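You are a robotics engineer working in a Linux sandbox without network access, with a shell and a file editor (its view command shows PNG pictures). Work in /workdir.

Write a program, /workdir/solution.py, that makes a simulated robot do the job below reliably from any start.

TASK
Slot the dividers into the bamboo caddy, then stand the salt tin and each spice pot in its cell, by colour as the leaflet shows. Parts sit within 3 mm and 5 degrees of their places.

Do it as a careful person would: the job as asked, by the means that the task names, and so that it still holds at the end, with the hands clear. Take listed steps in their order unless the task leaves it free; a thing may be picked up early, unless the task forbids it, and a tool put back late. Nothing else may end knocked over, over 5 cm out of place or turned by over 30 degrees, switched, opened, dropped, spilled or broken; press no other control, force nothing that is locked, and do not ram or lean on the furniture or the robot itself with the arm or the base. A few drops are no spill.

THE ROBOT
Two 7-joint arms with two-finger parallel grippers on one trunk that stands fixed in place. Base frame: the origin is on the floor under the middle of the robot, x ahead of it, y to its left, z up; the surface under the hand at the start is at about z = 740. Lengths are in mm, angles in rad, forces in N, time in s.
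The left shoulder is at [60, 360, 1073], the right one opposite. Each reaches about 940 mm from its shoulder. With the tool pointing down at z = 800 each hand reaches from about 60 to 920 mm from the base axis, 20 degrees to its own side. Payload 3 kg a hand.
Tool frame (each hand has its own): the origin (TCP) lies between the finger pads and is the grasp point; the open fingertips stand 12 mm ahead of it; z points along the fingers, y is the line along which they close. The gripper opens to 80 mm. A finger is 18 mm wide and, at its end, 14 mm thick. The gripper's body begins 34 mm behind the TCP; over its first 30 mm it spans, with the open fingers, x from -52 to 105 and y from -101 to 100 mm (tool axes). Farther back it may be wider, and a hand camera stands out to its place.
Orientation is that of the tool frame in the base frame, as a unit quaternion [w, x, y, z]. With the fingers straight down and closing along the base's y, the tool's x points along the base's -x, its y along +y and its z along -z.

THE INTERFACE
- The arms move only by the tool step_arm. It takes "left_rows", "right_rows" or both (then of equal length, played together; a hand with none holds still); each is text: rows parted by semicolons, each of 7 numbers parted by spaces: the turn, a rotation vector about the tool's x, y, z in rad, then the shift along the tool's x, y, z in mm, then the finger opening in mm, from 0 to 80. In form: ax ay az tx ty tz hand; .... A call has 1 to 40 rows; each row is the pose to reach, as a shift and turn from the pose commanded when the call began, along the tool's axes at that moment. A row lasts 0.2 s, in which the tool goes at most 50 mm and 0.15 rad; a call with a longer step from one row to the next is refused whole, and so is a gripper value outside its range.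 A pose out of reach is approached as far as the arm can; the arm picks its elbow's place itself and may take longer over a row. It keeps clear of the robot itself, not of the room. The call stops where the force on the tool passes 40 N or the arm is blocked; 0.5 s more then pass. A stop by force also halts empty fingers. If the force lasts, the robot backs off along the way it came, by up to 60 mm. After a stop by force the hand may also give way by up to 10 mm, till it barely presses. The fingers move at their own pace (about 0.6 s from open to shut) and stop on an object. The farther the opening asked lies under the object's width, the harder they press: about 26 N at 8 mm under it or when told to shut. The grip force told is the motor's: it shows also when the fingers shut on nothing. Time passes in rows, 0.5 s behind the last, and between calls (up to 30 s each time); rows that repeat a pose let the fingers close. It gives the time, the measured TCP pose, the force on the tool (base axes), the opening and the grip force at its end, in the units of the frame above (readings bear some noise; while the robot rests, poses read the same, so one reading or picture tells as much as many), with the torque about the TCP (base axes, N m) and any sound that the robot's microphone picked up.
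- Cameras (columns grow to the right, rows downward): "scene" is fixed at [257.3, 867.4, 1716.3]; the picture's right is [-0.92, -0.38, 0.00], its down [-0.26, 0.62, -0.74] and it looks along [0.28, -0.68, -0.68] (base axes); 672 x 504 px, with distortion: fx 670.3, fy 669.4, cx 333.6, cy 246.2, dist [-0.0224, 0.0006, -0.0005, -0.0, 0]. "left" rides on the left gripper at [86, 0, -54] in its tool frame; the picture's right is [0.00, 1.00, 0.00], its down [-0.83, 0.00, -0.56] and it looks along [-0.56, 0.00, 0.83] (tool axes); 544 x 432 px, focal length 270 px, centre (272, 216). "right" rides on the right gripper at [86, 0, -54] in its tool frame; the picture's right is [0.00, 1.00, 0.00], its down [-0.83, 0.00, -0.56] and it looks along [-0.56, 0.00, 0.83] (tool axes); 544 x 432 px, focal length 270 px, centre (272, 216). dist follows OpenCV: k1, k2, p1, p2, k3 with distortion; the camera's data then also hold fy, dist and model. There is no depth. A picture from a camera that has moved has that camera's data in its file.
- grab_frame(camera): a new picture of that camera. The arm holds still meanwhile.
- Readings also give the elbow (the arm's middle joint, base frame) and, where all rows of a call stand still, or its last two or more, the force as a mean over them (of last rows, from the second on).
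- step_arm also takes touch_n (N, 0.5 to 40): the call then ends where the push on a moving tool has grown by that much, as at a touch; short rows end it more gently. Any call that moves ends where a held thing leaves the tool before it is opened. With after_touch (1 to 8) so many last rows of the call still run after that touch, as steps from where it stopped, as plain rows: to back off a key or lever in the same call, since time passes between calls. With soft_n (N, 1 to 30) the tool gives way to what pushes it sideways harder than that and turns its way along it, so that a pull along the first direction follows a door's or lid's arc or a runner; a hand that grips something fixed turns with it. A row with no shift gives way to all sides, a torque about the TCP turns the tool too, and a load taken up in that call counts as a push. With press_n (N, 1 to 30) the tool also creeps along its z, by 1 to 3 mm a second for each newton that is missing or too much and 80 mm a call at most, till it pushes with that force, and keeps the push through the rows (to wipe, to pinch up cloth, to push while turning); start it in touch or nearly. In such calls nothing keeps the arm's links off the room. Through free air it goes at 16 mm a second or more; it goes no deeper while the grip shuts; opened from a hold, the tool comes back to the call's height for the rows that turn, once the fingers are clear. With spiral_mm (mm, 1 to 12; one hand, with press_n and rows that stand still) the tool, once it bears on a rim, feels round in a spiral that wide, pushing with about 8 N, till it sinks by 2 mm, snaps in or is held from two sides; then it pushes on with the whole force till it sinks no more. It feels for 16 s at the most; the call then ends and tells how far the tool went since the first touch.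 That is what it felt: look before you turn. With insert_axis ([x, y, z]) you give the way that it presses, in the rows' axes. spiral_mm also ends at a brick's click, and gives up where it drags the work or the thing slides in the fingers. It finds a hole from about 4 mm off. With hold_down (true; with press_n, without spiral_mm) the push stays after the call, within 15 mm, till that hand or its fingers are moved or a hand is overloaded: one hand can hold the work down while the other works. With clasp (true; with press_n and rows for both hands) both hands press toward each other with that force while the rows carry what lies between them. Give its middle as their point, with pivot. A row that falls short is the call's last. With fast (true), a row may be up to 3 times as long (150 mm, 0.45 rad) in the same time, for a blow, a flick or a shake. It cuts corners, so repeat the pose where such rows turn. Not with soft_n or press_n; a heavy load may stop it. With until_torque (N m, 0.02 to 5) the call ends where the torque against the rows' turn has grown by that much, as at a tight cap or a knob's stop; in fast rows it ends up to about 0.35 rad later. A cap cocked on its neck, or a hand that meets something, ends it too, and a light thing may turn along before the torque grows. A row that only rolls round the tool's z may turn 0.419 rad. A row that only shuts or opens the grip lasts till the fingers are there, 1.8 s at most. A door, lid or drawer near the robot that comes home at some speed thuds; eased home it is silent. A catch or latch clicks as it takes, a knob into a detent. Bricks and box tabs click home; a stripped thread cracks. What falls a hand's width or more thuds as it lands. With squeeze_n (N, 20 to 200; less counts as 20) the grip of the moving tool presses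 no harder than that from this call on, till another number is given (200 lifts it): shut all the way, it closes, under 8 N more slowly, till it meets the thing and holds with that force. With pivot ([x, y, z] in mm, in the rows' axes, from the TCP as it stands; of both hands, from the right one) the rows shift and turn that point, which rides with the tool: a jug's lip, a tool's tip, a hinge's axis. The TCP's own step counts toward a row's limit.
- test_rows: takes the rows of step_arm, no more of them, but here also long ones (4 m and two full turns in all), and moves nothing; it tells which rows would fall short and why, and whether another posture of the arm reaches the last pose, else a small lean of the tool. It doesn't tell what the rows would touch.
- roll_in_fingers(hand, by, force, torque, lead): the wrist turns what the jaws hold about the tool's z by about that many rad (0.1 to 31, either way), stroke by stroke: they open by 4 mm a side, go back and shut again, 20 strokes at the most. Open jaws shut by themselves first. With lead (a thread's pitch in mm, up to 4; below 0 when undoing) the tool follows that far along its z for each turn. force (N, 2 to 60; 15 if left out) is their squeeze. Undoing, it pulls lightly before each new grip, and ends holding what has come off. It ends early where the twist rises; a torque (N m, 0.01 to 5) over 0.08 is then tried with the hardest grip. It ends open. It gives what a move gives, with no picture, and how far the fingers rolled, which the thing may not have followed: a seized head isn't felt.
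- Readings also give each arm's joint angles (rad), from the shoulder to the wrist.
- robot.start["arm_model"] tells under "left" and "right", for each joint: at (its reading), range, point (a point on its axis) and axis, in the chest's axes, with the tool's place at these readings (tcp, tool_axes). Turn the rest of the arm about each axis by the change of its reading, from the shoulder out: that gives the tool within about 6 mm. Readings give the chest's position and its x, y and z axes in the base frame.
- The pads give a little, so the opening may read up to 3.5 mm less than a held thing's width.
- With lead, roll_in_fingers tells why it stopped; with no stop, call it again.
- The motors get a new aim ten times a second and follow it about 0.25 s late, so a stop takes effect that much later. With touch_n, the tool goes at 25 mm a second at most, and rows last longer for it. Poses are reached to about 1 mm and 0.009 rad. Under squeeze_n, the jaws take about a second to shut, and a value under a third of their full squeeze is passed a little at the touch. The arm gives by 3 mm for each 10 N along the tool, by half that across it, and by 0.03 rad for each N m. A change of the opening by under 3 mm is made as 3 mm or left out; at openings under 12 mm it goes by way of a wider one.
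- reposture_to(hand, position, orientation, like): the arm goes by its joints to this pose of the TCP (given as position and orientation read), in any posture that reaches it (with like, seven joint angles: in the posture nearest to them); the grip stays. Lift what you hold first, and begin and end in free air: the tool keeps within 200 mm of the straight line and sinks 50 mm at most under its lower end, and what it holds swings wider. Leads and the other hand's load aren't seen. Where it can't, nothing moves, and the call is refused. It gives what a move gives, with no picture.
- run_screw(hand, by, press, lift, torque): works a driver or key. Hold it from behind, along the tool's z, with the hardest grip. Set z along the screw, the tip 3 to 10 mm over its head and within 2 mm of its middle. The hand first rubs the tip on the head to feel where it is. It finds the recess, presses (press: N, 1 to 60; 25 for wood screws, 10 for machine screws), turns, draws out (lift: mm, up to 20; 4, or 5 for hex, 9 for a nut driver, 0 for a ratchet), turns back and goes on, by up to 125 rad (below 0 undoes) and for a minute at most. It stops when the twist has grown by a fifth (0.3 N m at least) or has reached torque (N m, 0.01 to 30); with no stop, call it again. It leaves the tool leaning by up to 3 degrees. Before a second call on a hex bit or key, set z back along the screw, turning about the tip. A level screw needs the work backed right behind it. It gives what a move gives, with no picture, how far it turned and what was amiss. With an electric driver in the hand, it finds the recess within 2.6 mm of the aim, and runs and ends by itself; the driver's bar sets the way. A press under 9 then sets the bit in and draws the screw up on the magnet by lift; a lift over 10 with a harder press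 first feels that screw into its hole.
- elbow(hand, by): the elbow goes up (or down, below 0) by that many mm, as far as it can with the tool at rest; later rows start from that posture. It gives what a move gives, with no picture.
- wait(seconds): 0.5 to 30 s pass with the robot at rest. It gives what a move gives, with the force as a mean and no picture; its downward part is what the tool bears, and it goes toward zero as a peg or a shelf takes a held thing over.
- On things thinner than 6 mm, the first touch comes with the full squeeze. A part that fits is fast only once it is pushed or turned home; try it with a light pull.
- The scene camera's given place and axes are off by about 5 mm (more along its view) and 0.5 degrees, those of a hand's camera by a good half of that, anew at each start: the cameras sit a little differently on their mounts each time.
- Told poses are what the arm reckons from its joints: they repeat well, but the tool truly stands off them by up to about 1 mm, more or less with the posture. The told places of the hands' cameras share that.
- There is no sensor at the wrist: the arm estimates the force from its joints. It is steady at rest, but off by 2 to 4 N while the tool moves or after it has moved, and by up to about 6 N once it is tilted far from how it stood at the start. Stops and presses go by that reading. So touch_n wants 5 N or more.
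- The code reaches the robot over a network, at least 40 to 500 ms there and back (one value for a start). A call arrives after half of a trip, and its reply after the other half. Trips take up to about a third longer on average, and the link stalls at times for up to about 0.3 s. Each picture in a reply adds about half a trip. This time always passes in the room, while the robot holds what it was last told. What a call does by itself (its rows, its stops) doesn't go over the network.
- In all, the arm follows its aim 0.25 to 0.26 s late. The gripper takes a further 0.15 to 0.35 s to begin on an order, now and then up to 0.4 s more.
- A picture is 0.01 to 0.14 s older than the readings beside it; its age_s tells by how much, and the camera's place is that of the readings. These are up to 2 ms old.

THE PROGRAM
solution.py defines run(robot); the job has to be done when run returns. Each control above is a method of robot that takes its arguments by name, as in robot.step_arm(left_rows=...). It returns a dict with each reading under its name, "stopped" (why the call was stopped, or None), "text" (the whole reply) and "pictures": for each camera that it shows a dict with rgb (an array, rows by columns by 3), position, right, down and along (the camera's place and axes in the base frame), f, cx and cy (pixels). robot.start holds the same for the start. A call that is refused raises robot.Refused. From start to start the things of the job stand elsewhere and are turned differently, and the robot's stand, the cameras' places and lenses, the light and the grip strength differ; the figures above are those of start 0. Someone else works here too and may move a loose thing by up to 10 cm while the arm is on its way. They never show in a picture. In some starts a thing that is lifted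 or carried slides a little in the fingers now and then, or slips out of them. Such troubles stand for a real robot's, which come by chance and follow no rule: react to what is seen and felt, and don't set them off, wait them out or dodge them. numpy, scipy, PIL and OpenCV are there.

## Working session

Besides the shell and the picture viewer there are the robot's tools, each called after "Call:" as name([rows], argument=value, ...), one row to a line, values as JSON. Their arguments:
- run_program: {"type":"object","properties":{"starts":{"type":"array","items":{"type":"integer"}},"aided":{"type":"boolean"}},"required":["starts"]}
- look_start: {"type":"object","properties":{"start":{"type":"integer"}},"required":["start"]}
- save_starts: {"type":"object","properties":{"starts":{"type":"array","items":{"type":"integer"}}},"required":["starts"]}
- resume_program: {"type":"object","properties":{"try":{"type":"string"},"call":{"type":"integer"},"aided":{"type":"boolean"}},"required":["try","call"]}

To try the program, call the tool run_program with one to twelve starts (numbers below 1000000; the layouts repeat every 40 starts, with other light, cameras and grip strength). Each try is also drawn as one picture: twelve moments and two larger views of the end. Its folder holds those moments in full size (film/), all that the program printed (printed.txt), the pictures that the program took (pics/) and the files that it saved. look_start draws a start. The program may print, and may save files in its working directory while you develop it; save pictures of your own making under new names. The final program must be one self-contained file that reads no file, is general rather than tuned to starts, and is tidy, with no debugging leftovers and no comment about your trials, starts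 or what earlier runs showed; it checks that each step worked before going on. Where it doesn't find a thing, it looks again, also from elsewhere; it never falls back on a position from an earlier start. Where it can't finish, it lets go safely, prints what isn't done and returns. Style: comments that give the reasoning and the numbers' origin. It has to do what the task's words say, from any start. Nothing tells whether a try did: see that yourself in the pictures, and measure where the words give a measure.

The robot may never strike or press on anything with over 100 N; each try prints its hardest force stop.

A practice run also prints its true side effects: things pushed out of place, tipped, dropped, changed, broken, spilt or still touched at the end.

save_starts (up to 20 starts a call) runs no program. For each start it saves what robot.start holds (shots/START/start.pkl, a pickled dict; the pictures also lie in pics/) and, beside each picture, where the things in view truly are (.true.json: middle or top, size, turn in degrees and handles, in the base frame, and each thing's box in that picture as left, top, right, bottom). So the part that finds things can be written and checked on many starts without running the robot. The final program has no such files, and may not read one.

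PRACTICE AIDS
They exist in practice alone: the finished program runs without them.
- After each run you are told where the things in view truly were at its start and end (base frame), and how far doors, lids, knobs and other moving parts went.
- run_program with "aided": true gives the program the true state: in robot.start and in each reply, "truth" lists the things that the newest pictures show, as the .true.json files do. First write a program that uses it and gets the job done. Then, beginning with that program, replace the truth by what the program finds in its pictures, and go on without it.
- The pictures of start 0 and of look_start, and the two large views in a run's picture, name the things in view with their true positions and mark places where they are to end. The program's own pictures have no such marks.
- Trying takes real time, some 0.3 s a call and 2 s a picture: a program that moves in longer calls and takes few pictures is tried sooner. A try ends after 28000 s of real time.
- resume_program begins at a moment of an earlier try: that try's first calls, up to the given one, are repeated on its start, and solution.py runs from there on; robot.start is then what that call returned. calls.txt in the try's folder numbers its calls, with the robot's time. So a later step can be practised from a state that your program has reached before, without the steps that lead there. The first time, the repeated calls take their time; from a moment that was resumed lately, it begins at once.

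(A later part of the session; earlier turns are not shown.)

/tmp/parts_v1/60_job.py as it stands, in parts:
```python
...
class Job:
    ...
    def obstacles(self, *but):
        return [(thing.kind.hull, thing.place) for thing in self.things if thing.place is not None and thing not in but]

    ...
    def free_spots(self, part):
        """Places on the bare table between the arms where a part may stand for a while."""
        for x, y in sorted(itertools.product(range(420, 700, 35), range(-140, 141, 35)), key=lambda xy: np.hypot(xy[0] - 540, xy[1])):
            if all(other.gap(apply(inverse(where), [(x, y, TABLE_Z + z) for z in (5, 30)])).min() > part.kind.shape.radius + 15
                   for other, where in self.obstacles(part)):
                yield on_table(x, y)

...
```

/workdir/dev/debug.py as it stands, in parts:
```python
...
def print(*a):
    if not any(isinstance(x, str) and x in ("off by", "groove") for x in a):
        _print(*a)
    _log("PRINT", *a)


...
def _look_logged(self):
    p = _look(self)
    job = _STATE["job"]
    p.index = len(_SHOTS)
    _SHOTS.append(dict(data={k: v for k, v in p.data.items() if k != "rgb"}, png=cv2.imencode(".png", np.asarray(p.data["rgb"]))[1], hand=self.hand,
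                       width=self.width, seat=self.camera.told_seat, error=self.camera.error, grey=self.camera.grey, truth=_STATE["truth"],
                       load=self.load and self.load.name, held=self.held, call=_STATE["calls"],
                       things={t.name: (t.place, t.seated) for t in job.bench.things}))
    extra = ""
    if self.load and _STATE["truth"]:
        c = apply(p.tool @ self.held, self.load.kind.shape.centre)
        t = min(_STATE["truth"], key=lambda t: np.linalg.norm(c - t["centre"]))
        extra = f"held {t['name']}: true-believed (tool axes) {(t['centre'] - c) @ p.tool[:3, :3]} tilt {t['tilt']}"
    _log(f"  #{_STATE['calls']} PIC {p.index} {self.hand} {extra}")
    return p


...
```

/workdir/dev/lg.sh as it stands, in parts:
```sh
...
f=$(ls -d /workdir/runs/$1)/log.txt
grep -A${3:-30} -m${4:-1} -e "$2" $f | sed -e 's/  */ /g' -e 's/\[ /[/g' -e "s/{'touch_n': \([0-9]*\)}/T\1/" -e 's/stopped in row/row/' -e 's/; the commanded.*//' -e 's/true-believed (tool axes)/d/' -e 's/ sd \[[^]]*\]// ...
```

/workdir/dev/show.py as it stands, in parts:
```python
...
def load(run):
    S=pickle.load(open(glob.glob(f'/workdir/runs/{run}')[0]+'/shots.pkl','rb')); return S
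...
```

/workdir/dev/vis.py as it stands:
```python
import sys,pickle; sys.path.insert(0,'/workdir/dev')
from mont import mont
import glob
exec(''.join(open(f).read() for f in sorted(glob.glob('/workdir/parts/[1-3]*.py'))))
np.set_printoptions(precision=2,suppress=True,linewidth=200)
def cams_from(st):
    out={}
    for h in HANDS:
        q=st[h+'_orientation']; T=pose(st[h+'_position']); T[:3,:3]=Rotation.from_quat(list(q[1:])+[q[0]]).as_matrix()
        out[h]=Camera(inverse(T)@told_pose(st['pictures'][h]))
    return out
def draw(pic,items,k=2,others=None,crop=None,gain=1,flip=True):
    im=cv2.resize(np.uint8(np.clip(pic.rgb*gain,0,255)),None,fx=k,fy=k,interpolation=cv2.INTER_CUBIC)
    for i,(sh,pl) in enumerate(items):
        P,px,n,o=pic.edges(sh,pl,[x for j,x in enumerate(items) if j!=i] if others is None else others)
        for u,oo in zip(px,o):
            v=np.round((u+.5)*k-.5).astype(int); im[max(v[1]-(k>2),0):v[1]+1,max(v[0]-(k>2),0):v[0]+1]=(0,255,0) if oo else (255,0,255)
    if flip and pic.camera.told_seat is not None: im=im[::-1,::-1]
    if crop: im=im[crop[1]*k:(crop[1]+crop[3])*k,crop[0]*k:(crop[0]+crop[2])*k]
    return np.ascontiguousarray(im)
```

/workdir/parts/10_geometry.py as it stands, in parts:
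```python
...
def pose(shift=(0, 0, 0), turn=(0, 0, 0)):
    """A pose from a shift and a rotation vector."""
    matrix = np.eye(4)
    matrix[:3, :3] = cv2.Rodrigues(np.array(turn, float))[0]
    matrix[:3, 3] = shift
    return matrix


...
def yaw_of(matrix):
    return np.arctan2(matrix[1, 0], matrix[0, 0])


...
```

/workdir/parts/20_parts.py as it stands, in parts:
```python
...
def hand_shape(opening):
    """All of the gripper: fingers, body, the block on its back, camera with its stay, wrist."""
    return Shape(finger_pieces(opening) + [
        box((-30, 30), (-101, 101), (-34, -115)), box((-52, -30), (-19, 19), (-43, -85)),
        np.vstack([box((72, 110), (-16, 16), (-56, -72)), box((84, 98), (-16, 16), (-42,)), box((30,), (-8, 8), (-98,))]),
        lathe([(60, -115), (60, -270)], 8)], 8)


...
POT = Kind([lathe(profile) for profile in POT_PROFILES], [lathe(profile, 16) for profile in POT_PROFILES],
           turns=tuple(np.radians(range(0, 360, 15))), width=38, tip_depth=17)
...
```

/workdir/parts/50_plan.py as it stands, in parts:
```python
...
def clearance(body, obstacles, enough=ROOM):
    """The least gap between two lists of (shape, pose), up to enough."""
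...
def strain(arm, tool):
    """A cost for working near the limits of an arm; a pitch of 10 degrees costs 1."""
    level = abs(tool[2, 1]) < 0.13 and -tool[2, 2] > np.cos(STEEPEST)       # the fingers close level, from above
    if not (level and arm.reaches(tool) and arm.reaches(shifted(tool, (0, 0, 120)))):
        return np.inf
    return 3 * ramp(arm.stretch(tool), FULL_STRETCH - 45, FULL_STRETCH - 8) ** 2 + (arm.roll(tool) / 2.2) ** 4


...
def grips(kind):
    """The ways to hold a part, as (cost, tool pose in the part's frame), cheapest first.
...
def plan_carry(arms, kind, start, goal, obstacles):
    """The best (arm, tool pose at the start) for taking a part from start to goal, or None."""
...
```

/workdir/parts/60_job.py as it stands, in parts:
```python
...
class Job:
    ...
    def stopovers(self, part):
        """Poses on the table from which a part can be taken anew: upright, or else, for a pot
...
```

View /workdir/runs/013_start0/film.png

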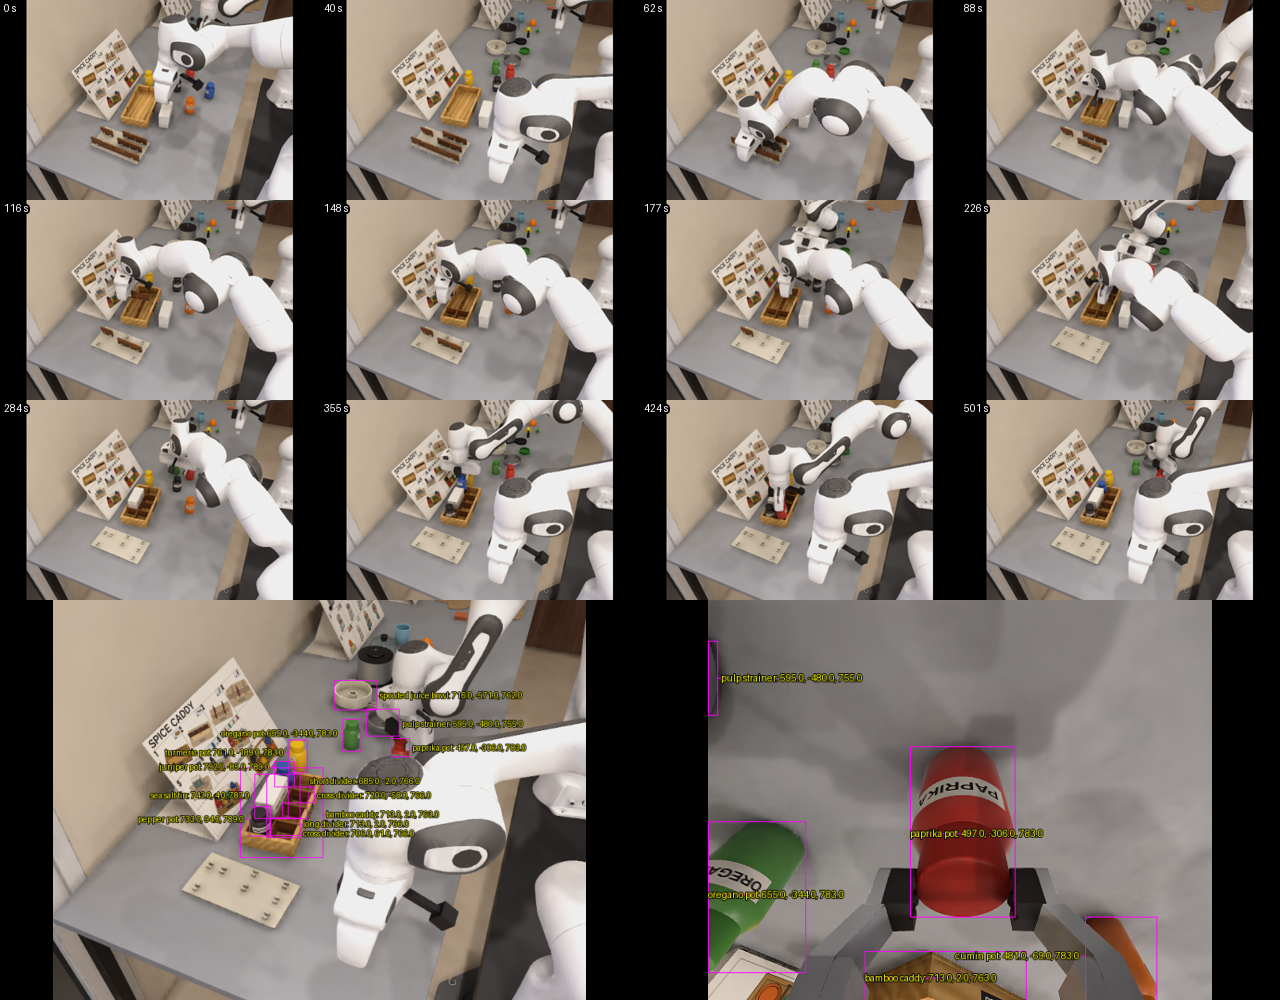

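```bash
cd /workdir && sed -n '466,522p' runs/013_start0/log.txt | sed -e 's/  */ /g' -e 's/\[ /[/g' -e 's/; the commanded.*//' -e 's/true-believed (tool axes)/d/' | cut -c1-230; grep -n "search" runs/013_start0/log.txt | cut -c1-160 | head -16
```

```text
 fit caddy wood pics[75] S0.99 n268 moved [0.19 0.29 -0.12] [0.01 -0.06 -0.05] err [-0.59 -0.51 -0.93] dyaw -0.5 
 fit pot blue pics[75] S0.93 n67 moved [-1.05 -1.12 0.12] [0.09 0.1 0. ] err [0.38 -1. -0.62] dyaw 65.5 
PRINT blue pot off by [-1. -1.1 0.1] [0.1 0.1 0. ] 0.93
PICK red pot right 
GRASP red pot right 
 #222 t368.2 r n11 last[0.007 -0.019 0.943 219 218 3.17 62] [560.9, -327.3, 873.2] w 62.3 F [1.0, 1.5, -1.9] 
 #223 PIC 76 right 
 fit pot red pics[76] S0.03 n3 moved [0.66 0.11 -0. ] [0. 0. -0.] err [63.66 -22.7 -0.83] dyaw 42.6 
 fit pot None pics[76] S0.02 n2 moved [2.43 0.5 -0. ] [-0. 0. 0.] err [65.29 -21.94 -0.83] dyaw 42.6 
PRINT Trying again: the red pot is not where it was.
RECOVER
 #224 t369.5 r n2 last[-0 -0 -0 0 0 0 62] [561.0, -326.9, 873.2] w 62.3 F [0.9, 2.1, -2.2] 
LOOK_AGAIN 
 #225 t372.6 r n11 last[-0.003 0.002 1.03 24.7 41.1 -134 80] [514.9, -313.6, 1007.4] w 80.0 F [-0.9, 1.1, -1.3] 
 #226 PIC 77 right 
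 #227 t376.2 r n14 last[-0 0 -1.57 -47.4 -48.6 0 80] [546.2, -373.5, 1007.0] w 80.0 F [-0.5, 3.2, -1.9] 
 #228 PIC 78 right 
 fit caddy wood pics[77, 78] S0.96 n510 moved [0.05 -0.02 -0.26] [0.02 0.03 0.06] err [-0.61 -0.58 -1.19] dyaw -0.4 
 fit pot red pics[77, 78] S0.11 n20 moved [0.34 2.92 0.01] [0. 0. -0.] err [62.73 -20.04 -0.83] dyaw 42.6 
 fit pot None pics[77, 78] S0.07 n13 moved [-1.99 -4.12 0.01] [-0. 0. -0.] err [61.99 -27.42 -0.82] dyaw 42.6 
 fit pot yellow pics[77, 78] S0.95 n97 moved [0.2 0.3 -0.08] [-0.01 -0.02 -0. ] err [-0.42 -0.52 -0.96] dyaw 51.1 
 fit pot green pics[77, 78] S0.87 n152 moved [0.25 0.2 -0.36] [0.01 -0.02 -0. ] err [-0.24 -0.15 -1.1 ] dyaw 52.8 
 fit pot orange pics[77, 78] S0.95 n88 moved [-0.13 0.08 -0.15] [0.02 0. -0. ] err [-0.88 -1.51 -0.82] dyaw -21.2 
 fit leaflet None pics[77, 78] S0.99 n121 moved [0.57 -0.74 -0.1 ] [-0.01 -0.01 0.11] err [151.04 24.12 85.97] dyaw -60.0 
 search pot red pics[77, 78] 0.1s L0.81 S0.89 n154 standing at [497.33 -305.29 739.75] -5
PICK red pot right 
GRASP red pot right 
 #229 t378.4 r n5 last[0.001 0 0.321 -51.2 66.1 134 62] [497.5, -305.0, 873.1] w 62.1 F [-1.0, 2.6, -0.5] 
 #230 PIC 79 right 
 fit pot red pics[79] S0.79 n73 moved [-0.19 0.08 -0.59] [0.04 -0.02 -0. ] err [-0.89 -1.21 -0.84] dyaw 25.4 
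 fit pot None pics[79] S0.63 n58 moved [0.1 0.49 -0.24] [-0.02 0. -0. ] err [-0.55 -0.78 -0.49] dyaw 25.4 
 #231 t379.6 r n2 last[-0 -0.001 0 0.092 0.201 -0 62] [497.6, -305.2, 873.4] w 62.1 F [-1.0, 2.6, -0.5] 
 #232 t382.4 r n11 last[-0 -0 -0 0.032 0.032 53.2 62] {'touch_n': 7.0} [497.9, -305.3, 819.9] w 62.1 F [0.8, 1.4, -0.9] 
 #233 PIC 80 right 
 fit pot red pics[80] S0.92 n87 moved [0.3 0.96 -0.66] [-0.04 -0.02 -0. ] err [-0.53 -0.24 -1.5 ] dyaw 25.4 
 #234 t383.7 r n2 last[-0 -0 -0 0 0 0 0] [497.8, -305.4, 820.1] w 37.4 F [-1.0, 2.5, -3.0] STOP stopped in row 1 (right hand): the force on the tool passed its limit at 40 N (the readings are from after the stop)
 #235 t386.3 r n10 last[0 -0 0 -0.323 -0.448 -124 0] [497.2, -304.8, 943.3] w 36.8 F [1.0, 2.4, -1.9] stops so far=1, the hardest at 40 N
PUT right
 #236 t389.4 r n12 last[-0.001 0.002 0.588 -422 80.8 0.854 0] [671.3, 87.3, 943.9] w 36.8 F [-1.2, 2.2, -1.5] stops so far=1, the hardest at 40 N
 #237 PIC 81 right held paprika pot: d [0.7 -0.23 9.16] tilt 0
 fit pot red pics[81] S0.55 n38 moved [0.82 -0.21 -2.4 ] [0.09 -1.11 -0.01] err [0.37 0.27 6.76] dyaw 21.6 
 fit pot None pics[81] S0.53 n37 moved [0.84 -0.19 -2.6 ] [0.05 -1.13 -0. ] err [0.41 0.31 6.55] dyaw 21.6 
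 fit caddy wood pics[81] S1.00 n213 moved [0.01 0.32 0.29] [-0. -0.02 -0.01] err [-0.29 -0.55 -0.9 ] dyaw -0.4 
STAND right 
 #238 t390.7 r n2 last[0 0 0 -0.355 0.037 0.001 0] [671.1, 87.2, 943.9] w 36.8 F [-1.5, 2.2, -1.7] stops so far=1, the hardest at 40 N
 #239 t394.3 r n15 last[-0 0 0 0.149 0.144 70.4 0] {'touch_n': 7.0} [671.8, 87.3, 873.0] w 36.8 F [-1.0, 2.7, -2.7] stops so far=1, the hardest at 40 N
 #240 PIC 82 right held paprika pot: d [0.55 -0.46 9.44] tilt 0
 fit pot red pics[82] S0.60 n42 moved [-0.18 -0.13 -3.73] [0.09 0.72 -0. ] err [0.5 0.28 5.7 ] dyaw 21.7 
 fit pot None pics[82] S0.45 n32 moved [-0.46 -0.11 -6.54] [0.05 0.96 -0. ] err [0.44 0.36 2.89] dyaw 21.7 
 fit caddy wood pics[82] S1.00 n164 moved [-0.29 0.33 0.09] [0.04 0. 0.03] err [-0.01 -0.22 -0.8 ] dyaw -0.4 
 #241 t395.5 r n2 last[0 -0.001 -0 -0.266 0.211 -0.348 0] [671.9, 87.3, 873.5] w 36.8 F [-0.9, 2.6, -2.7] stops so far=1, the hardest at 40 N
PRESS_HOME right 
 #242 t400.6 r n25 last[-0 0 0 0.138 0.108 49.9 0] {'touch_n': 10} [672.3, 88.0, 837.4] w 36.8 F [0.1, 2.4, -0.7] STOP stopped in row 23 (right hand): the force on the tool changed by as much as was asked
PRINT Trying again: the red pot is stuck 11 mm over its seat.
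RECOVER
 #243 t403.0 r n9 last[-0 0 0 0.08 -0.418 -106 0] [671.7, 87.3, 943.3] w 36.8 F [-0.4, 1.9, -2.9] stops so far=1, the hardest at 40 N
 #244 PIC 83 right held paprika pot: d [0.51 -0.32 9.76] tilt 0
12:     search caddy bamboo pics[0, 1, 2, 3] 2.8s L0.53 S0.82 n1756 standing at [712.08   0.85 739.71] 97
13:     search tin None pics[0, 1, 2, 3] 7.8s L0.59 S0.62 n410 standing at [573.15  31.72 740.54] 100
14:     search pot black pics[0, 1, 2, 3] 1.0s L0.80 S0.57 n125 standing at [ 593.63 -200.87  739.69] 13
15:     search pot blue pics[0, 1, 2, 3] 0.4s L0.83 S0.45 n38 standing at [ 418.29 -213.64  740.01] -4
16:     search pot red pics[0, 1, 2, 3] 0.4s L0.89 S0.89 n156 standing at [ 557.68 -325.39  739.62] 13
17:     search pot yellow pics[0, 1, 2, 3] 0.9s L0.82 S0.71 n202 standing at [ 756.07 -188.89  739.45] 4
18:     search pot green pics[0, 1, 2, 3] 0.6s L0.79 S0.86 n141 standing at [ 650.55 -342.52  739.61] -5
19:     search pot orange pics[0, 1, 2, 3] 0.8s L0.73 S0.59 n137 standing at [483.09 -72.61 739.99] 9
20:     search leaflet None pics[0, 1, 2, 3] 3.7s L0.57 S0.78 n267 standing at [830.74 -63.31 740.37] -88
21:     search long walnut pics[0, 1, 2, 3] 7.1s L0.80 S0.73 n663 racked at [709.02 296.45 747.78] 177
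22:     search cross walnut pics[0, 1, 2, 3] 2.9s L0.75 S0.80 n461 racked at [644.02 209.37 747.75] 177
23:     search cross walnut pics[0, 1, 2, 3] 1.5s L0.89 S0.80 n356 racked at [656.86 253.85 748.01] 177
24:     search short walnut pics[0, 1, 2, 3] 1.7s L0.75 S0.62 n312 racked at [772.54 226.27 747.81] 178
414:     search pot blue pics[65, 66] 0.0s None
434:     search pot blue pics[65, 66, 67, 68, 69, 70] 0.2s L0.83 S0.75 n63 standing at [ 416.58 -216.14  739.9 ] 3
490:     search pot red pics[77, 78] 0.1s L0.81 S0.89 n154 standing at [ 497.33 -305.29  739.75] -5
```

```bash
cd /workdir && cat > dev/l.sh <<'EOF'
#!/bin/bash
# l.sh RUN FROM TO : lines of the log
sed -n "$2,$3p" /workdir/runs/$1/log.txt | sed -e 's/  */ /g' -e 's/\[ /[/g' -e "s/{'touch_n': \([0-9.]*\)}/T\1/" -e 's/stopped in row/row/' -e 's/; the commanded.*//' -e 's/true-believed (tool axes)/d/' -e 's/stops so far.*//' -e 's/: the force on the tool changed by.*/ touch/' | cut -c1-${W:-170}
EOF
chmod +x dev/l.sh; grep -n -e "^PICK" -e "Trying" runs/013_start15/log.txt | cut -c1-100; n=$(grep -n "^PICK salt" runs/013_start15/log.txt | head -1 | cut -d: -f1); dev/l.sh 013_start15 $n $((n+75))
```

```text
58:PICK long divider left 
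123:PICK left cross divider left 
194:PICK right cross divider left 
267:PICK short divider left 
334:PICK salt tin left 
360:PRINT Trying again: the salt tin is stuck 39 mm over its seat.
380:PRINT Trying again: the salt tin is stuck 39 mm over its seat.
407:PICK black pot left 
443:PICK blue pot right 
477:PRINT Trying again: the red pot has not been found.
511:PICK red pot left 
523:PRINT Trying again: the left arm did not arrive: stopped in row 5 (left hand): the held thing le
537:PICK red pot right 
544:PRINT Trying again: the red pot is not where it was.
560:PICK red pot right 
566:PRINT Trying again: the red pot is not where it was.
581:PICK red pot right 
587:PRINT Trying again: the red pot is not where it was.
602:PICK red pot right 
608:PRINT Trying again: the red pot is not where it was.
623:PICK red pot right 
629:PRINT Trying again: the red pot is not where it was.
644:PICK red pot right 
650:PRINT Trying again: the red pot is not where it was.
PICK salt tin left 
GRASP salt tin left 
 #156 t266.4 r n18 last[0.546 0.651 1.32 122 324 -346 80] [349.5, -430.4, 1059.6] w 80.1 F [1.0, -0.3, -0.2] 
 #157 t271.6 l n23 last[-0.32 -0.49 -1.84 -114 -56.8 -25.9 73] [648.4, 109.8, 876.9] w 72.8 F [-0.6, -2.3, -1.4] 
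 #158 PIC 55 left 
 fit tin None pics[55] S0.90 n108 moved [0.69 1.94 0.55] [0.03 0.05 0.64] err [-0.71 -1.16 -0.04] dyaw 0.4 
 #159 t272.8 l n2 last[-0.005 -0.001 -0.01 0.654 -2.07 -0.379 73] [645.8, 109.5, 876.6] w 72.8 F [-0.1, -0.8, -1.1] 
 #160 t276.2 l n14 last[-0 -0 -0 32.9 0.015 56.9 73] T7.0 [646.1, 109.3, 810.4] w 72.8 F [-0.5, 0.7, 0.6] 
 #161 PIC 56 left 
 fit tin None pics[56] S0.89 n81 moved [0.1 2.05 0.01] [0.05 -0.01 -3.1 ] err [-2.69 -1.54 -0.03] dyaw -2.6 
 #162 t278.5 l n2 last[-0 -0 -0 0 0 0 0] [646.2, 109.2, 810.9] w 48.7 F [0.9, 0.4, 0.5] 
 #163 t281.1 l n10 last[-0 -0 -0 -61.1 -0.027 -106 0] [645.7, 109.7, 932.6] w 48.7 F [-1.8, 0.0, -3.1] 
PUT left
 #164 t283.0 l n6 last[0.141 -0.004 0.243 -78.8 160 45.6 0] [822.2, 57.9, 932.7] w 48.7 F [-2.1, 0.7, -3.2] 
 #165 PIC 57 left held sea salt tin: d [0.69 0.21 0.07] tilt 0
 fit tin None pics[57] S0.91 n87 moved [-0.97 0.2 0.51] [-0.1 0.98 0.11] err [-0.53 -0.79 0.91] dyaw 0.3 
 fit caddy wood pics[57] S1.00 n81 moved [-1.5 -0.85 0.1 ] [-0.01 0. 0.05] err [-0.87 0.27 0.04] dyaw 0.4 
STAND left 
 #166 t284.4 l n2 last[0.002 0.017 -0 1.21 -0.471 -0.708 0] [822.2, 59.4, 933.6] w 48.7 F [-2.6, 0.2, -2.9] 
 #167 t287.8 l n14 last[0 -0 0 34.3 0.144 60.9 0] T7.0 [822.7, 59.6, 863.7] w 48.7 F [-1.0, -0.9, -4.5] 
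 #168 PIC 58 left held sea salt tin: d [1.74 0.52 0.67] tilt 1
 fit tin None pics[58] S0.85 n90 moved [-0.1 -0.01 0.29] [0.12 0.46 -0.03] err [-0.47 -0.92 1.73] dyaw 0.2 
 fit caddy wood pics[58] S1.00 n76 moved [-4.34 0.49 0.3 ] [-0.03 0.03 -0.05] err [-0.17 4.58 0.33] dyaw 0.3 
 #169 t289.1 l n2 last[-0.001 0.008 0.001 2.98 0.386 -2.43 0] [822.7, 63.8, 864.5] w 48.7 F [-1.8, -2.0, -3.7] 
PRESS_HOME left 
 #170 t291.5 l n26 last[0 -0 -0 24.5 0.025 44.4 0] T10 [822.9, 62.5, 856.0] w 48.7 F [-0.9, 0.4, -1.8] STOP row 9 (left hand) touch
PRINT Trying again: the salt tin is stuck 39 mm over its seat.
RECOVER
 #171 t293.4 l n7 last[0 0 -0 -36.6 0.014 -67.5 0] [822.8, 63.2, 932.6] w 48.7 F [-0.5, -0.5, -4.4] 
 #172 PIC 59 left held sea salt tin: d [1.52 0.33 1. ] tilt 2
 fit tin None pics[59] S0.95 n93 moved [0.09 0.05 0.02] [0.09 -0.01 0.05] err [-0.34 -0.75 1.64] dyaw 0.4 
 fit caddy wood pics[59] S0.97 n77 moved [0.63 -0.1 -0.05] [-0. -0. 0.07] err [-0.3 3.96 0.28] dyaw 0.4 
PUT left
 #173 t295.2 l n4 last[0 -0.006 0.002 0.585 -0.309 -0.114 0] [822.2, 64.2, 932.1] w 48.7 F [-1.6, -1.1, -4.9] 
 #174 PIC 60 left held sea salt tin: d [1.54 0.81 0.42] tilt 1
 fit tin None pics[60] S0.88 n93 moved [0.02 0.05 -0.04] [0.07 -0.06 0.05] err [-0.87 -1.11 1.09] dyaw 0.4 
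 fit caddy wood pics[60] S0.97 n78 moved [0.67 -0.16 -0.06] [-0. -0. 0.07] err [-0.36 3.91 0.28] dyaw 0.4 
STAND left 
 #175 t296.5 l n2 last[-0.001 -0.001 0 -0.419 -0.147 0.231 0] [822.3, 64.2, 932.2] w 48.7 F [-1.5, -1.1, -4.9] 
 #176 t299.9 l n14 last[-0 0 -0 33.1 -0.157 59.9 0] T7.0 [822.4, 63.1, 862.9] w 48.7 F [0.1, -0.6, -2.8] 
 #177 PIC 61 left held sea salt tin: d [1.63 0.21 0.8 ] tilt 1
 fit tin None pics[61] S0.92 n90 moved [0.06 -0.01 0.01] [0.02 0.03 0.01] err [-0.24 -0.93 1.5 ] dyaw 0.4 
 fit caddy wood pics[61] S0.97 n74 moved [-0.04 0.42 0.37] [-0.03 0.02 -0.09] err [0.07 3.93 0.65] dyaw 0.3 
 #178 t301.2 l n2 last[0.001 0.001 0.002 -0.107 0.467 0.114 0] [822.5, 63.2, 863.4] w 48.7 F [0.2, -0.7, -2.9] 
PRESS_HOME left 
 #179 t303.7 l n25 last[0 0 -0 23.8 -0.108 43.2 0] T10 [823.1, 62.8, 856.2] w 48.7 F [0.2, -0.9, -0.9] STOP row 9 (left hand) touch
PRINT Trying again: the salt tin is stuck 39 mm over its seat.
RECOVER
 #180 t305.7 l n7 last[0 0 0 -37.6 0.249 -66.9 0] [822.4, 62.5, 932.6] w 48.7 F [-1.8, 1.0, -5.1] 
 #181 PIC 62 left held sea salt tin: d [1.16 0.53 1.11] tilt 2
 fit tin None pics[62] S0.92 n88 moved [0.38 0.02 -0.1 ] [-0.01 -0.39 -0.01] err [-0.58 -0.34 1.44] dyaw 0.4 
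 fit caddy wood pics[62] S1.00 n79 moved [1.43 -0.4 -0.14] [-0. -0.01 0.07] err [-0.39 2.52 0.52] dyaw 0.4 
PUT left
 #182 t306.9 l n2 last[0.003 0.001 0.003 -0.174 -0.209 0.431 0] [822.6, 62.3, 932.6] w 48.7 F [-1.3, 0.2, -4.0] 
 #183 PIC 63 left held sea salt tin: d [1.14 0.42 0.9 ] tilt 2
 fit tin None pics[63] S0.94 n90 moved [-0.01 0.02 -0.01] [0.01 -0.02 -0.01] err [-0.47 -0.54 1.33] dyaw -0.1 
 fit caddy wood pics[63] S1.00 n77 moved [2.03 -0.29 -0.2 ] [0. -0.01 0.08] err [-0.31 1.91 0.46] dyaw 0.4 
STAND left 
 #184 t308.2 l n2 last[-0.001 -0 -0.001 -1.62 -0.238 0.909 0] [822.3, 60.7, 932.5] w 48.7 F [-0.9, 0.8, -4.2] 
 #185 t311.6 l n14 last[-0 -0 0 33.5 -0.147 59.8 0] T7.0 [822.2, 60.7, 863.9] w 48.7 F [1.4, 0.4, -3.2] 
 #186 PIC 64 left held sea salt tin: d [1.09 0.18 1.61] tilt 2
 fit tin None pics[64] S0.92 n88 moved [0.06 -0.07 -0. ] [-0.06 -0. -0.07] err [-0.16 -0.09 1.93] dyaw -0.1 
 fit caddy wood pics[64] S1.00 n73 moved [3.7 -0.15 0.16] [-0.02 0.01 -0.01] err [-0.63 -1.79 0.63] dyaw 0.4 
 #187 t312.8 l n2 last[0.001 0 -0.002 -3.32 -0.102 1.83 0] [821.8, 57.1, 863.9] w 48.7 F [0.5, 1.9, -4.2] 
PRESS_HOME left 
 #188 t318.4 l n25 last[0 0 0 24.4 -0.033 43.5 0] T10 [822.4, 57.3, 817.9] w 48.7 F [-2.6, 1.4, 3.8] 
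LET_GO left 
 #189 t320.1 l n2 last[-0 -0 -0 -0 0 -0 58] [822.3, 57.2, 818.0] w 57.7 F [-1.4, -0.5, -1.0] 
 #190 t321.7 l n5 last[-0 -0 -0 -29.5 0.058 -51.1 58] [821.6, 56.1, 872.5] w 57.7 F [-0.5, 0.6, -0.6] 
 #191 PIC 65 left 
 fit caddy wood pics[65] S1.00 n112 moved [-0.58 0.37 -0.32] [-0.01 -0.01 0.04] err [-0.23 -1.22 0.31] dyaw 0.4 
 fit tin None pics[65] S0.88 n93 moved [-1.39 0.83 -0.2 ] [-0.08 0.02 -0.82] err [-0.15 -0.85 0.05] dyaw -0.4 
PRINT salt tin off by [-1.4 0.8 -0.2] [-0.1 0. -0.8] 0.88
PICK black pot left 
GRASP black pot left 
 #192 t325.1 l n12 last[-0.391 0.156 -0.852 -182 -70.8 98.7 62] [740.2, -147.2, 876.1] w 61.9 F [-1.5, 0.3, -0.9] 
```

```bash
cd /workdir && python dev/show.py 013_start15 56 57 58 64 65 66 && dev/l.sh 013_start15 511 566
```

```text
PICK red pot left 
GRASP red pot left 
 #243 t413.1 r n6 last[0 0 0 50 -190 10 80] [350.1, -429.9, 1060.2] w 79.8 F [-0.7, 0.7, 0.3] 
 #244 t418.0 l n21 last[0.149 -0.328 0.846 -228 -721 184 62] [577.1, -290.7, 877.7] w 61.9 F [0.1, -0.4, -0.6] 
 #245 PIC 82 left 
 fit pot red pics[82] S0.94 n88 moved [0.98 -0.16 -0.53] [0. 0.01 0. ] err [-0.35 -0.81 -0.87] dyaw -53.0 
 #246 t419.2 l n2 last[0 0 -0 -0.776 0.586 0.283 62] [578.1, -290.7, 877.7] w 61.9 F [0.5, 0.3, -0.9] 
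 #247 t422.4 l n12 last[0 -0 0 18.9 -0.03 51.9 62] T7.0 [578.7, -291.3, 821.8] w 61.9 F [-1.3, 0.8, 1.2] 
 #248 PIC 83 left 
 fit pot red pics[83] S0.96 n90 moved [0.44 -0.31 0.29] [0.01 -0.01 0. ] err [0.06 -1.16 -0.59] dyaw -53.0 
 #249 t423.9 l n2 last[0 -0 0 0 0 0 0] [578.8, -291.1, 821.9] w 37.0 F [-1.5, 1.0, 1.2] 
 #250 t425.4 l n10 last[0 -0 0 -42.3 0.067 -116 0] [577.6, -290.8, 888.5] w 0.0 F [0.2, 1.8, 0.5] STOP row 5 (left hand): the held thing left the tool
PRINT Trying again: the left arm did not arrive: row 5 (left hand): the held thing left the tool
RECOVER
 #251 t426.4 l n2 last[0 -0 0 0 -0 0 0] [577.7, -290.8, 888.4] w 0.0 F [0.4, 1.2, -0.1] 
LOOK_AGAIN 
 #252 t428.0 l n5 last[-0.017 0.176 -0.304 47.2 -12 -130 80] [509.6, -231.4, 994.7] w 79.5 F [-1.4, -0.5, 1.7] 
 #253 PIC 84 left 
 #254 t431.7 l n15 last[0 0 1.57 -49.5 48.6 0 80] [577.0, -215.8, 999.9] w 79.5 F [-0.9, -0.8, -0.6] 
 #255 PIC 85 left 
 fit caddy wood pics[84, 85] S0.97 n145 moved [0.04 -1.61 -0.05] [-0.02 0.03 0.44] err [-0.79 -1.07 -0.79] dyaw 0.4 
 fit pot yellow pics[84, 85] S0.93 n65 moved [0.17 0.58 -0.11] [-0. -0.02 -0. ] err [-0.65 -0.49 -1.41] dyaw 60.6 
 fit pot green pics[84, 85] S0.89 n169 moved [1.82 0.08 -0.4 ] [-0.04 -0.01 0. ] err [0.29 -1.09 -1.62] dyaw 22.9 
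 fit pot orange pics[84, 85] S0.96 n128 moved [-1.12 0.12 -0.29] [0. -0. -0.] err [-1.18 -1.37 -0.84] dyaw 77.0 
 fit leaflet None pics[84, 85] S1.00 n42 moved [0.2 -3.59 -0. ] [-0. -0. 0.79] err [163.22 18.55 87.24] dyaw 4.1 
 search pot red pics[84, 85] 0.4s L0.77 S0.56 n106 lying at [482.18 -325.72 764.99] 115
PICK red pot right 
GRASP red pot right 
 #256 t436.9 l n19 last[0.034 0.209 -2.11 425 -512 -172 80] [349.8, 430.1, 1059.2] w 79.5 F [0.3, 0.0, -0.8] 
 #257 t439.9 r n12 last[0.188 0.859 -0.404 -208 139 183 62] [557.3, -290.1, 875.7] w 61.9 F [-0.7, 0.3, -0.4] 
 #258 PIC 86 right 
 fit pot red pics[86] S0.45 n41 moved [1.18 0.01 1.31] [-0. -1.05 -0. ] err [2.24 -0.8 0.01] dyaw 7.7 
 fit pot None pics[86] S0.46 n42 moved [1.22 0.01 1.33] [-0. -1.04 -0. ] err [2.24 -0.75 0. ] dyaw 7.7 
PRINT Trying again: the red pot is not where it was.
RECOVER
 #259 t441.1 r n2 last[0 0 -0 0 0 0 62] [557.3, -290.3, 876.1] w 61.9 F [-0.6, 0.5, -0.5] 
LOOK_AGAIN 
 #260 t444.3 r n13 last[-0.28 -0.842 0.599 126 30.1 -54.9 80] [511.2, -279.3, 1007.9] w 79.8 F [1.1, -0.4, 1.2] 
 #261 PIC 87 right 
 #262 t447.8 r n14 last[-0 -0 -1.57 -47.2 -48.4 0 80] [546.6, -337.0, 1008.1] w 79.8 F [-0.1, 0.2, 0.2] 
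 #263 PIC 88 right 
 fit caddy wood pics[87, 88] S0.98 n441 moved [1.45 4.23 -0.16] [0.02 -0.02 -0.58] err [3.35 -2.7 -0.94] dyaw -0.2 
 fit pot red pics[87, 88] S0.57 n108 moved [1.65 0.03 0.57] [-0.01 -1.02 -0. ] err [1.36 -0.67 0.03] dyaw 7.7 
 fit pot None pics[87, 88] S0.58 n110 moved [1.66 0.03 0.57] [-0. -1.01 -0. ] err [1.36 -0.65 0.03] dyaw 7.8 
 fit pot yellow pics[87, 88] S0.97 n145 moved [2.46 -1.37 -0.25] [0.02 -0.01 -0. ] err [1.6 -2.18 -1.65] dyaw 60.6 
 fit pot green pics[87, 88] S0.88 n169 moved [0.28 -1.51 -0.36] [-0.02 -0.04 -0. ] err [0.8 -2.52 -1.98] dyaw 22.9 
 fit pot orange pics[87, 88] S0.95 n174 moved [2.63 -0.28 -0.31] [-0. -0. -0.] err [1.28 -0.38 -1.15] dyaw 77.0 
 fit leaflet None pics[87, 88] S1.00 n51 moved [2.5 3.01 -0.03] [-0. -0. -0.04] err [169.84 15.18 87.2 ] dyaw 3.2 
 search pot red pics[87, 88] 0.3s L0.67 S0.62 n117 lying at [479.75 -317.58 764.94] 105
PICK red pot right 
GRASP red pot right 
 #264 t452.7 r n17 last[-0.476 0.782 1.02 -43.2 -5.05 132 62] [560.2, -295.4, 876.3] w 61.9 F [-1.1, 0.8, 1.1] 
 #265 PIC 89 right 
 fit pot red pics[89] S0.45 n41 moved [-0.27 0.02 -1.07] [-0. 0.02 -0. ] err [0.25 -0.72 -0.04] dyaw -0.6 
 fit pot None pics[89] S0.45 n41 moved [-0.26 0.02 -1.07] [-0. 0.02 -0. ] err [0.25 -0.72 -0.04] dyaw -0.6 
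PRINT Trying again: the red pot is not where it was.
```

View /workdir/pics/m.png

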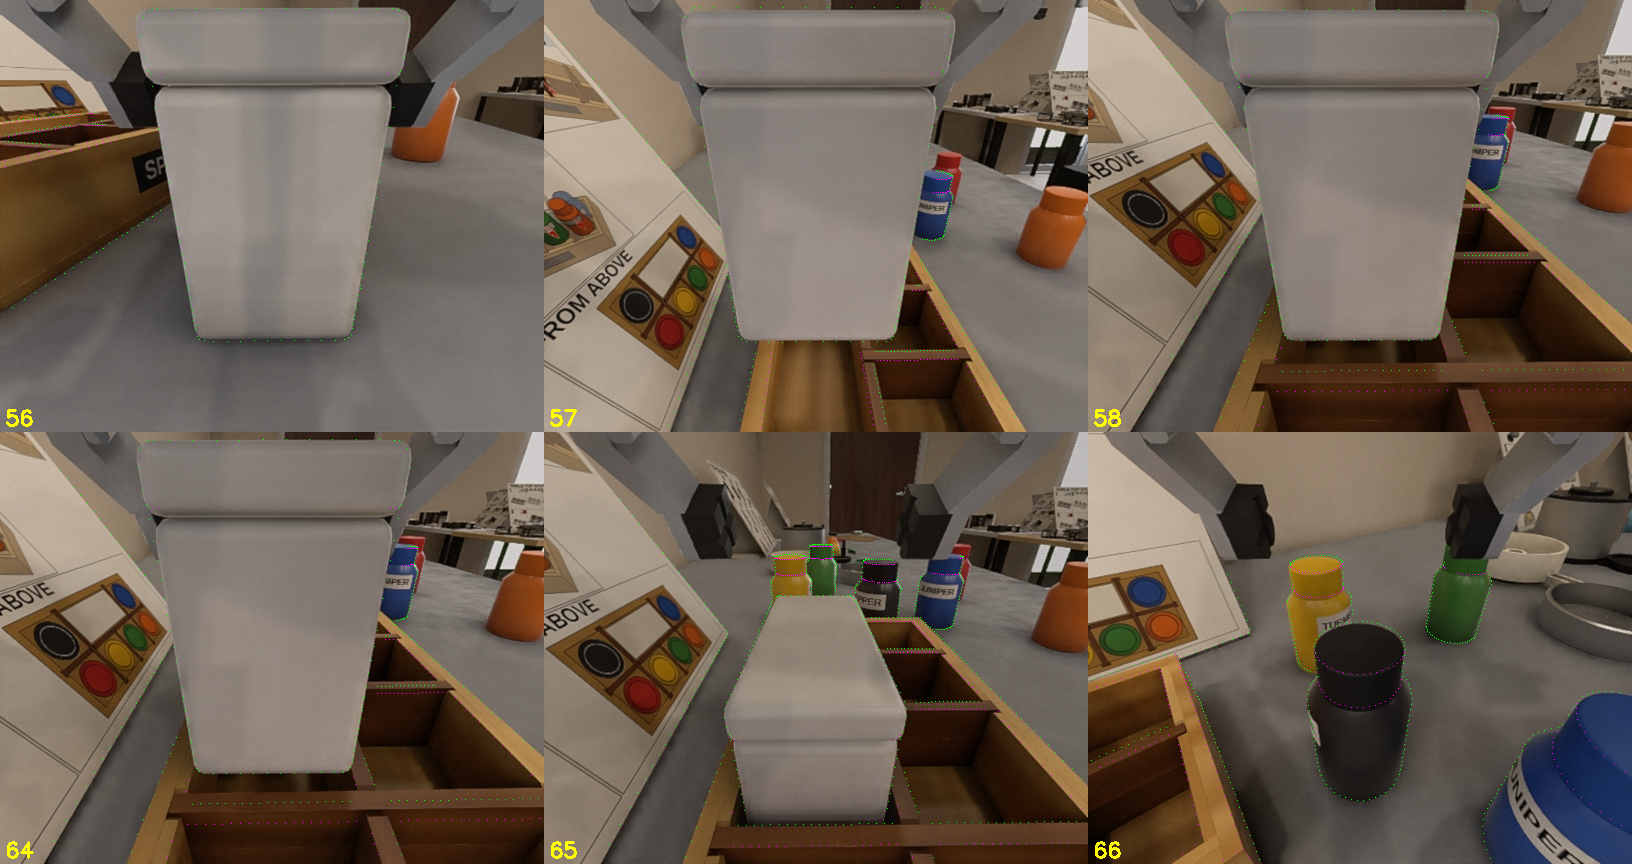

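```bash
cd /workdir && python dev/show.py 013_start15 87 89
```

```text
(no output)
```

View /workdir/pics/m.png

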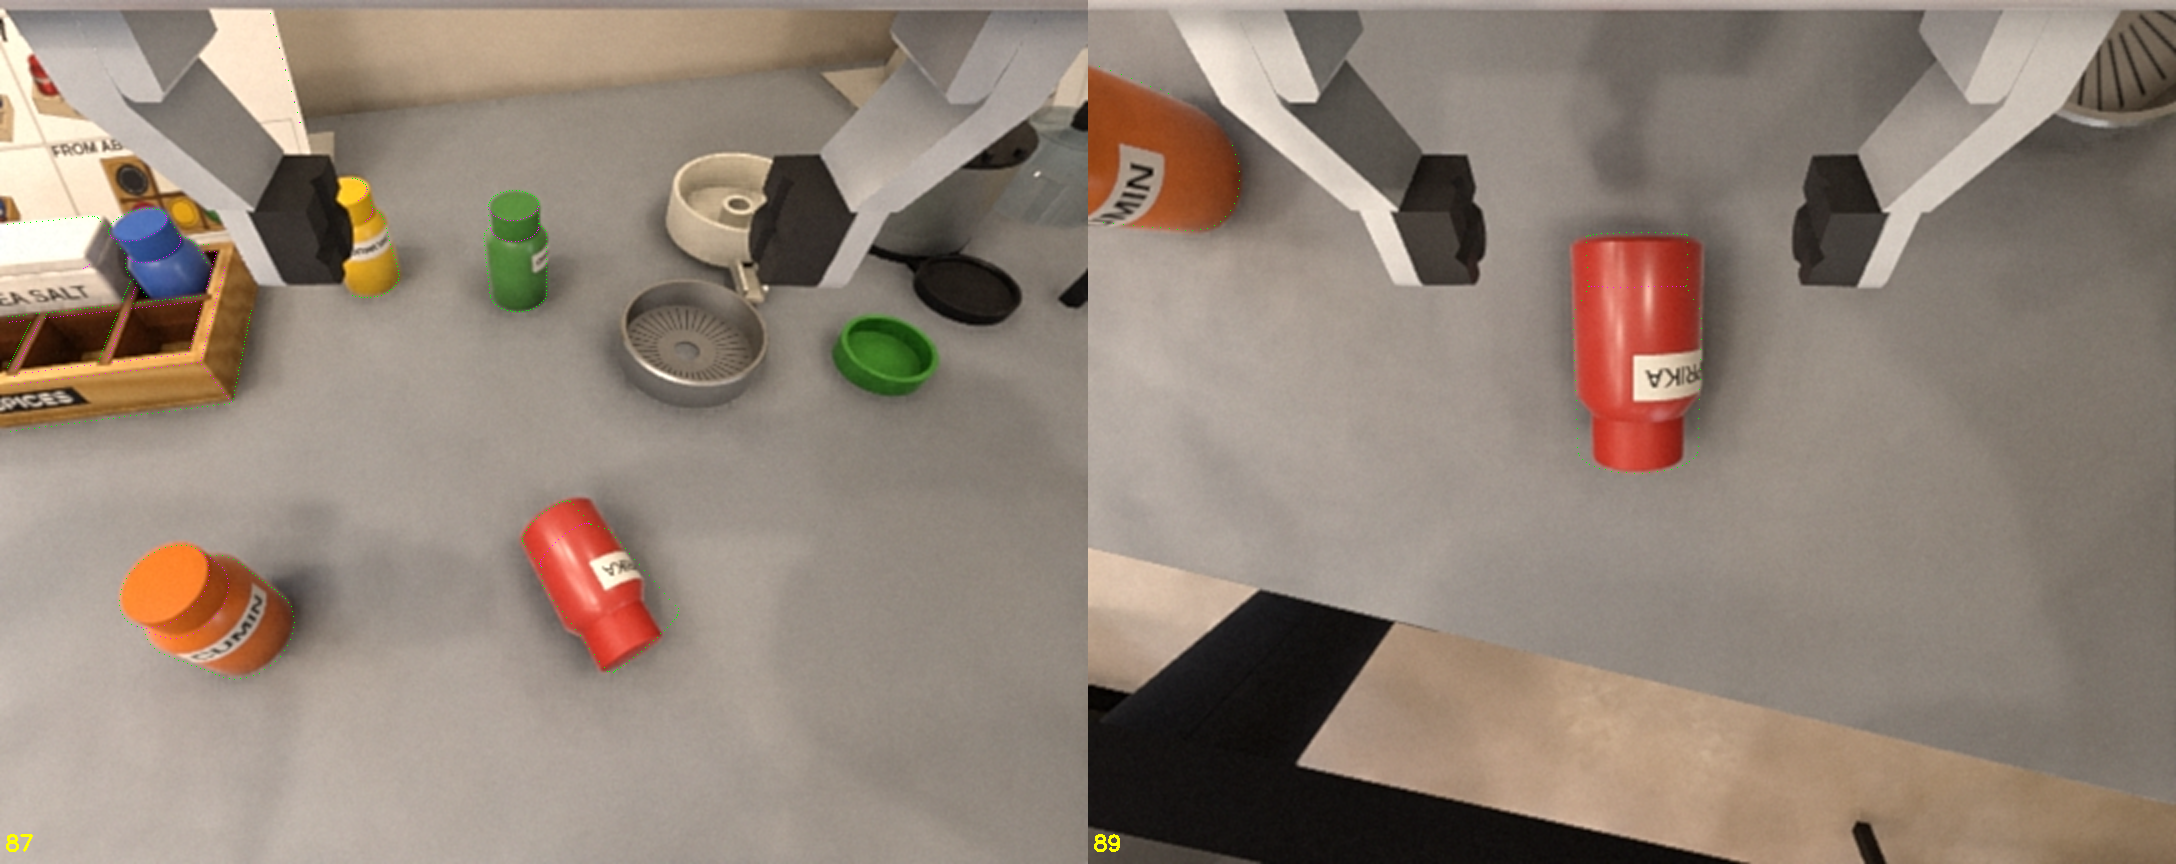

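```bash
cd /workdir && cat > dev/t9.py <<'EOF'
exec(open('/workdir/dev/show.py').read().split("if __name__")[0])
import pickle
class R: pass
r=R(); r.start=pickle.load(open('/workdir/shots/38/start.pkl','rb'))
job=Job(r); S=load('013_start38'); b=job.bench
for t in b.things: t.place,t.seated=S[-1]['things'][t.name]
p=[t for t in b.parts if t.name=='green pot'][0]
print(p.place[:3,3], b.leaflet.place[:3,3], np.degrees(yaw_of(b.leaflet.place)))
ob=b.obstacles(p)
for arm in job.arms:
  for cost,g in grips(POT):
    tl=[p.place@pose(turn=(0,0,t))@g for t in POT.turns]
    ok=[t for t in tl if strain(arm,t)<np.inf]
    if ok: print(arm.hand,round(cost,1),len(ok),[round(clearance([(hand_shape(62),t)],ob)) for t in ok],[round(clearance([(hand_shape(62),t)],[(POT.hull,p.place)]),1) for t in ok][:1])
print(list(x[:2,3] for x in b.free_spots(p))[:6])
for s in job.stopovers(p)[:3]: print(plan_carry(job.arms,POT,p.place,s,ob))
EOF
python dev/t9.py; n=$(grep -n "Trying again: the short" runs/013_start32/log.txt | head -1 | cut -d: -f1); dev/l.sh 013_start32 $((n-36)) $((n+3)) | grep -v "fit caddy"
```

```text
[ 949.13 -176.19  738.44] [928.27 150.47 739.87] -88.77172327271327
[array([525.,   0.]), array([560.,   0.]), array([525., -35.]), array([525.,  35.]), array([560., -35.]), array([560.,  35.])]
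None
None
None
 #137 t268.4 l n13 last[-0 0 -0 13.7 -0.234 58.8 0] T7.0 [781.5, 18.2, 833.3] w 6.1 F [-0.3, 0.3, 1.7] 
WATCH left
 #138 PIC 47 left held short divider: d [-0.12 -0.01 -0.81] tilt 2
 #139 PIC 48 right 
 fit short walnut pics[48] S0.94 n125 moved [0.06 0. 1.28] [-0. 0.41 0. ] err [0.2 0.02 0.48] dyaw -0.1 
 fit short walnut pics[47] S0.96 n105 moved [0. 0.49 -0. ] [0. 0. -0.01] err [0.17 0.51 0.48] dyaw -0.1 
 ENDS [-30.94 0.49 16.04 32.51 0.67 18.69]
 #140 t270.9 l n2 last[0.001 -0.008 -0 0.092 -0.624 -0.024 0] [782.0, 17.8, 833.7] w 6.1 F [-0.3, 0.2, 0.6] 
 #141 t272.3 l n3 last[0 0 0 3.02 -0.034 12.5 0] T7.0 [781.5, 18.1, 820.3] w 6.1 F [-0.5, 0.5, -0.2] 
WATCH left
 #142 PIC 49 left held short divider: d [-0.23 -0.38 0.71] tilt 3
 #143 PIC 50 right 
 fit short walnut pics[50] S0.85 n104 moved [0.11 -0. -0.32] [-0. -0.03 -0. ] err [-0.3 0.36 0.33] dyaw -0.2 
 fit short None pics[50] S0.83 n102 moved [0.09 -0. -0.32] [-0. -0.01 -0. ] err [-0.31 0.36 0.32] dyaw -0.2 
 fit short walnut pics[49] S0.98 n105 moved [-0. 0.01 -0. ] [0. 0. -0.] err [-0.3 0.37 0.33] dyaw -0.2 
 ENDS [-30.33 0.17 2.55 33.08 0.34 5.95]
 #144 t274.8 l n2 last[0 0 0 0.485 0.032 -0.117 0] [781.6, 18.0, 820.6] w 6.1 F [-0.4, 0.3, 0.3] 
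 #145 t275.9 l n2 last[0 0 0 0.516 -0.467 -0.126 0] [781.1, 17.3, 820.7] w 6.1 F [-0.1, 0.4, 0.0] 
 #146 t277.5 l n4 last[0 0 0 1.55 -0.018 6.43 0] T7.0 [780.6, 17.4, 813.7] w 6.1 F [-0.8, 0.0, -0.1] 
 #147 t278.8 l n2 last[0 0 0 0.652 -0.007 2.71 0] T7.0 [780.9, 17.3, 811.2] w 6.1 F [-0.6, 0.7, 0.2] 
WATCH left
 #148 PIC 51 left held short divider: d [0.03 -0.57 -0.07] tilt 3
 #149 PIC 52 right 
 fit short walnut pics[52] S0.76 n63 moved [-0.19 -0. -0.08] [0. 0.27 -0. ] err [-0.09 0.57 -0.15] dyaw -0.2 
 fit short None pics[52] S0.77 n63 moved [-0.22 -0. -0.1 ] [0. 0.17 -0. ] err [-0.15 0.57 -0.17] dyaw -0.2 
 fit short walnut pics[51] S0.98 n94 moved [-0. -0.02 -0. ] [0. 0. -0.01] err [-0.15 0.55 -0.17] dyaw -0.2 
 ENDS [-31.21 -0.54 -6.95 32.21 -0.38 -3.7 ]
 #150 t281.6 l n4 last[0.001 0.047 -0 -0.867 0.574 4.48 0] T10 [782.0, 18.4, 806.6] w 6.1 F [-0.2, 0.4, 0.0] 
PRESS_HOME left 
 #151 t284.3 l n17 last[0 0 0 6.16 -0.067 32.3 0] T10 [782.3, 18.3, 795.1] w 6.1 F [-1.1, 0.2, 2.0] STOP row 9 (left hand) touch
PRINT Trying again: the short divider is stuck 18 mm over its seat.
RECOVER
 #152 t286.7 l n8 last[0 -0 0 -18.5 0.942 -95.9 0] [782.9, 18.3, 893.3] w 6.1 F [-0.1, 0.7, -1.4] 
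 #153 PIC 53 left held short divider: d [0.45 -0.55 0.58] tilt 1
```

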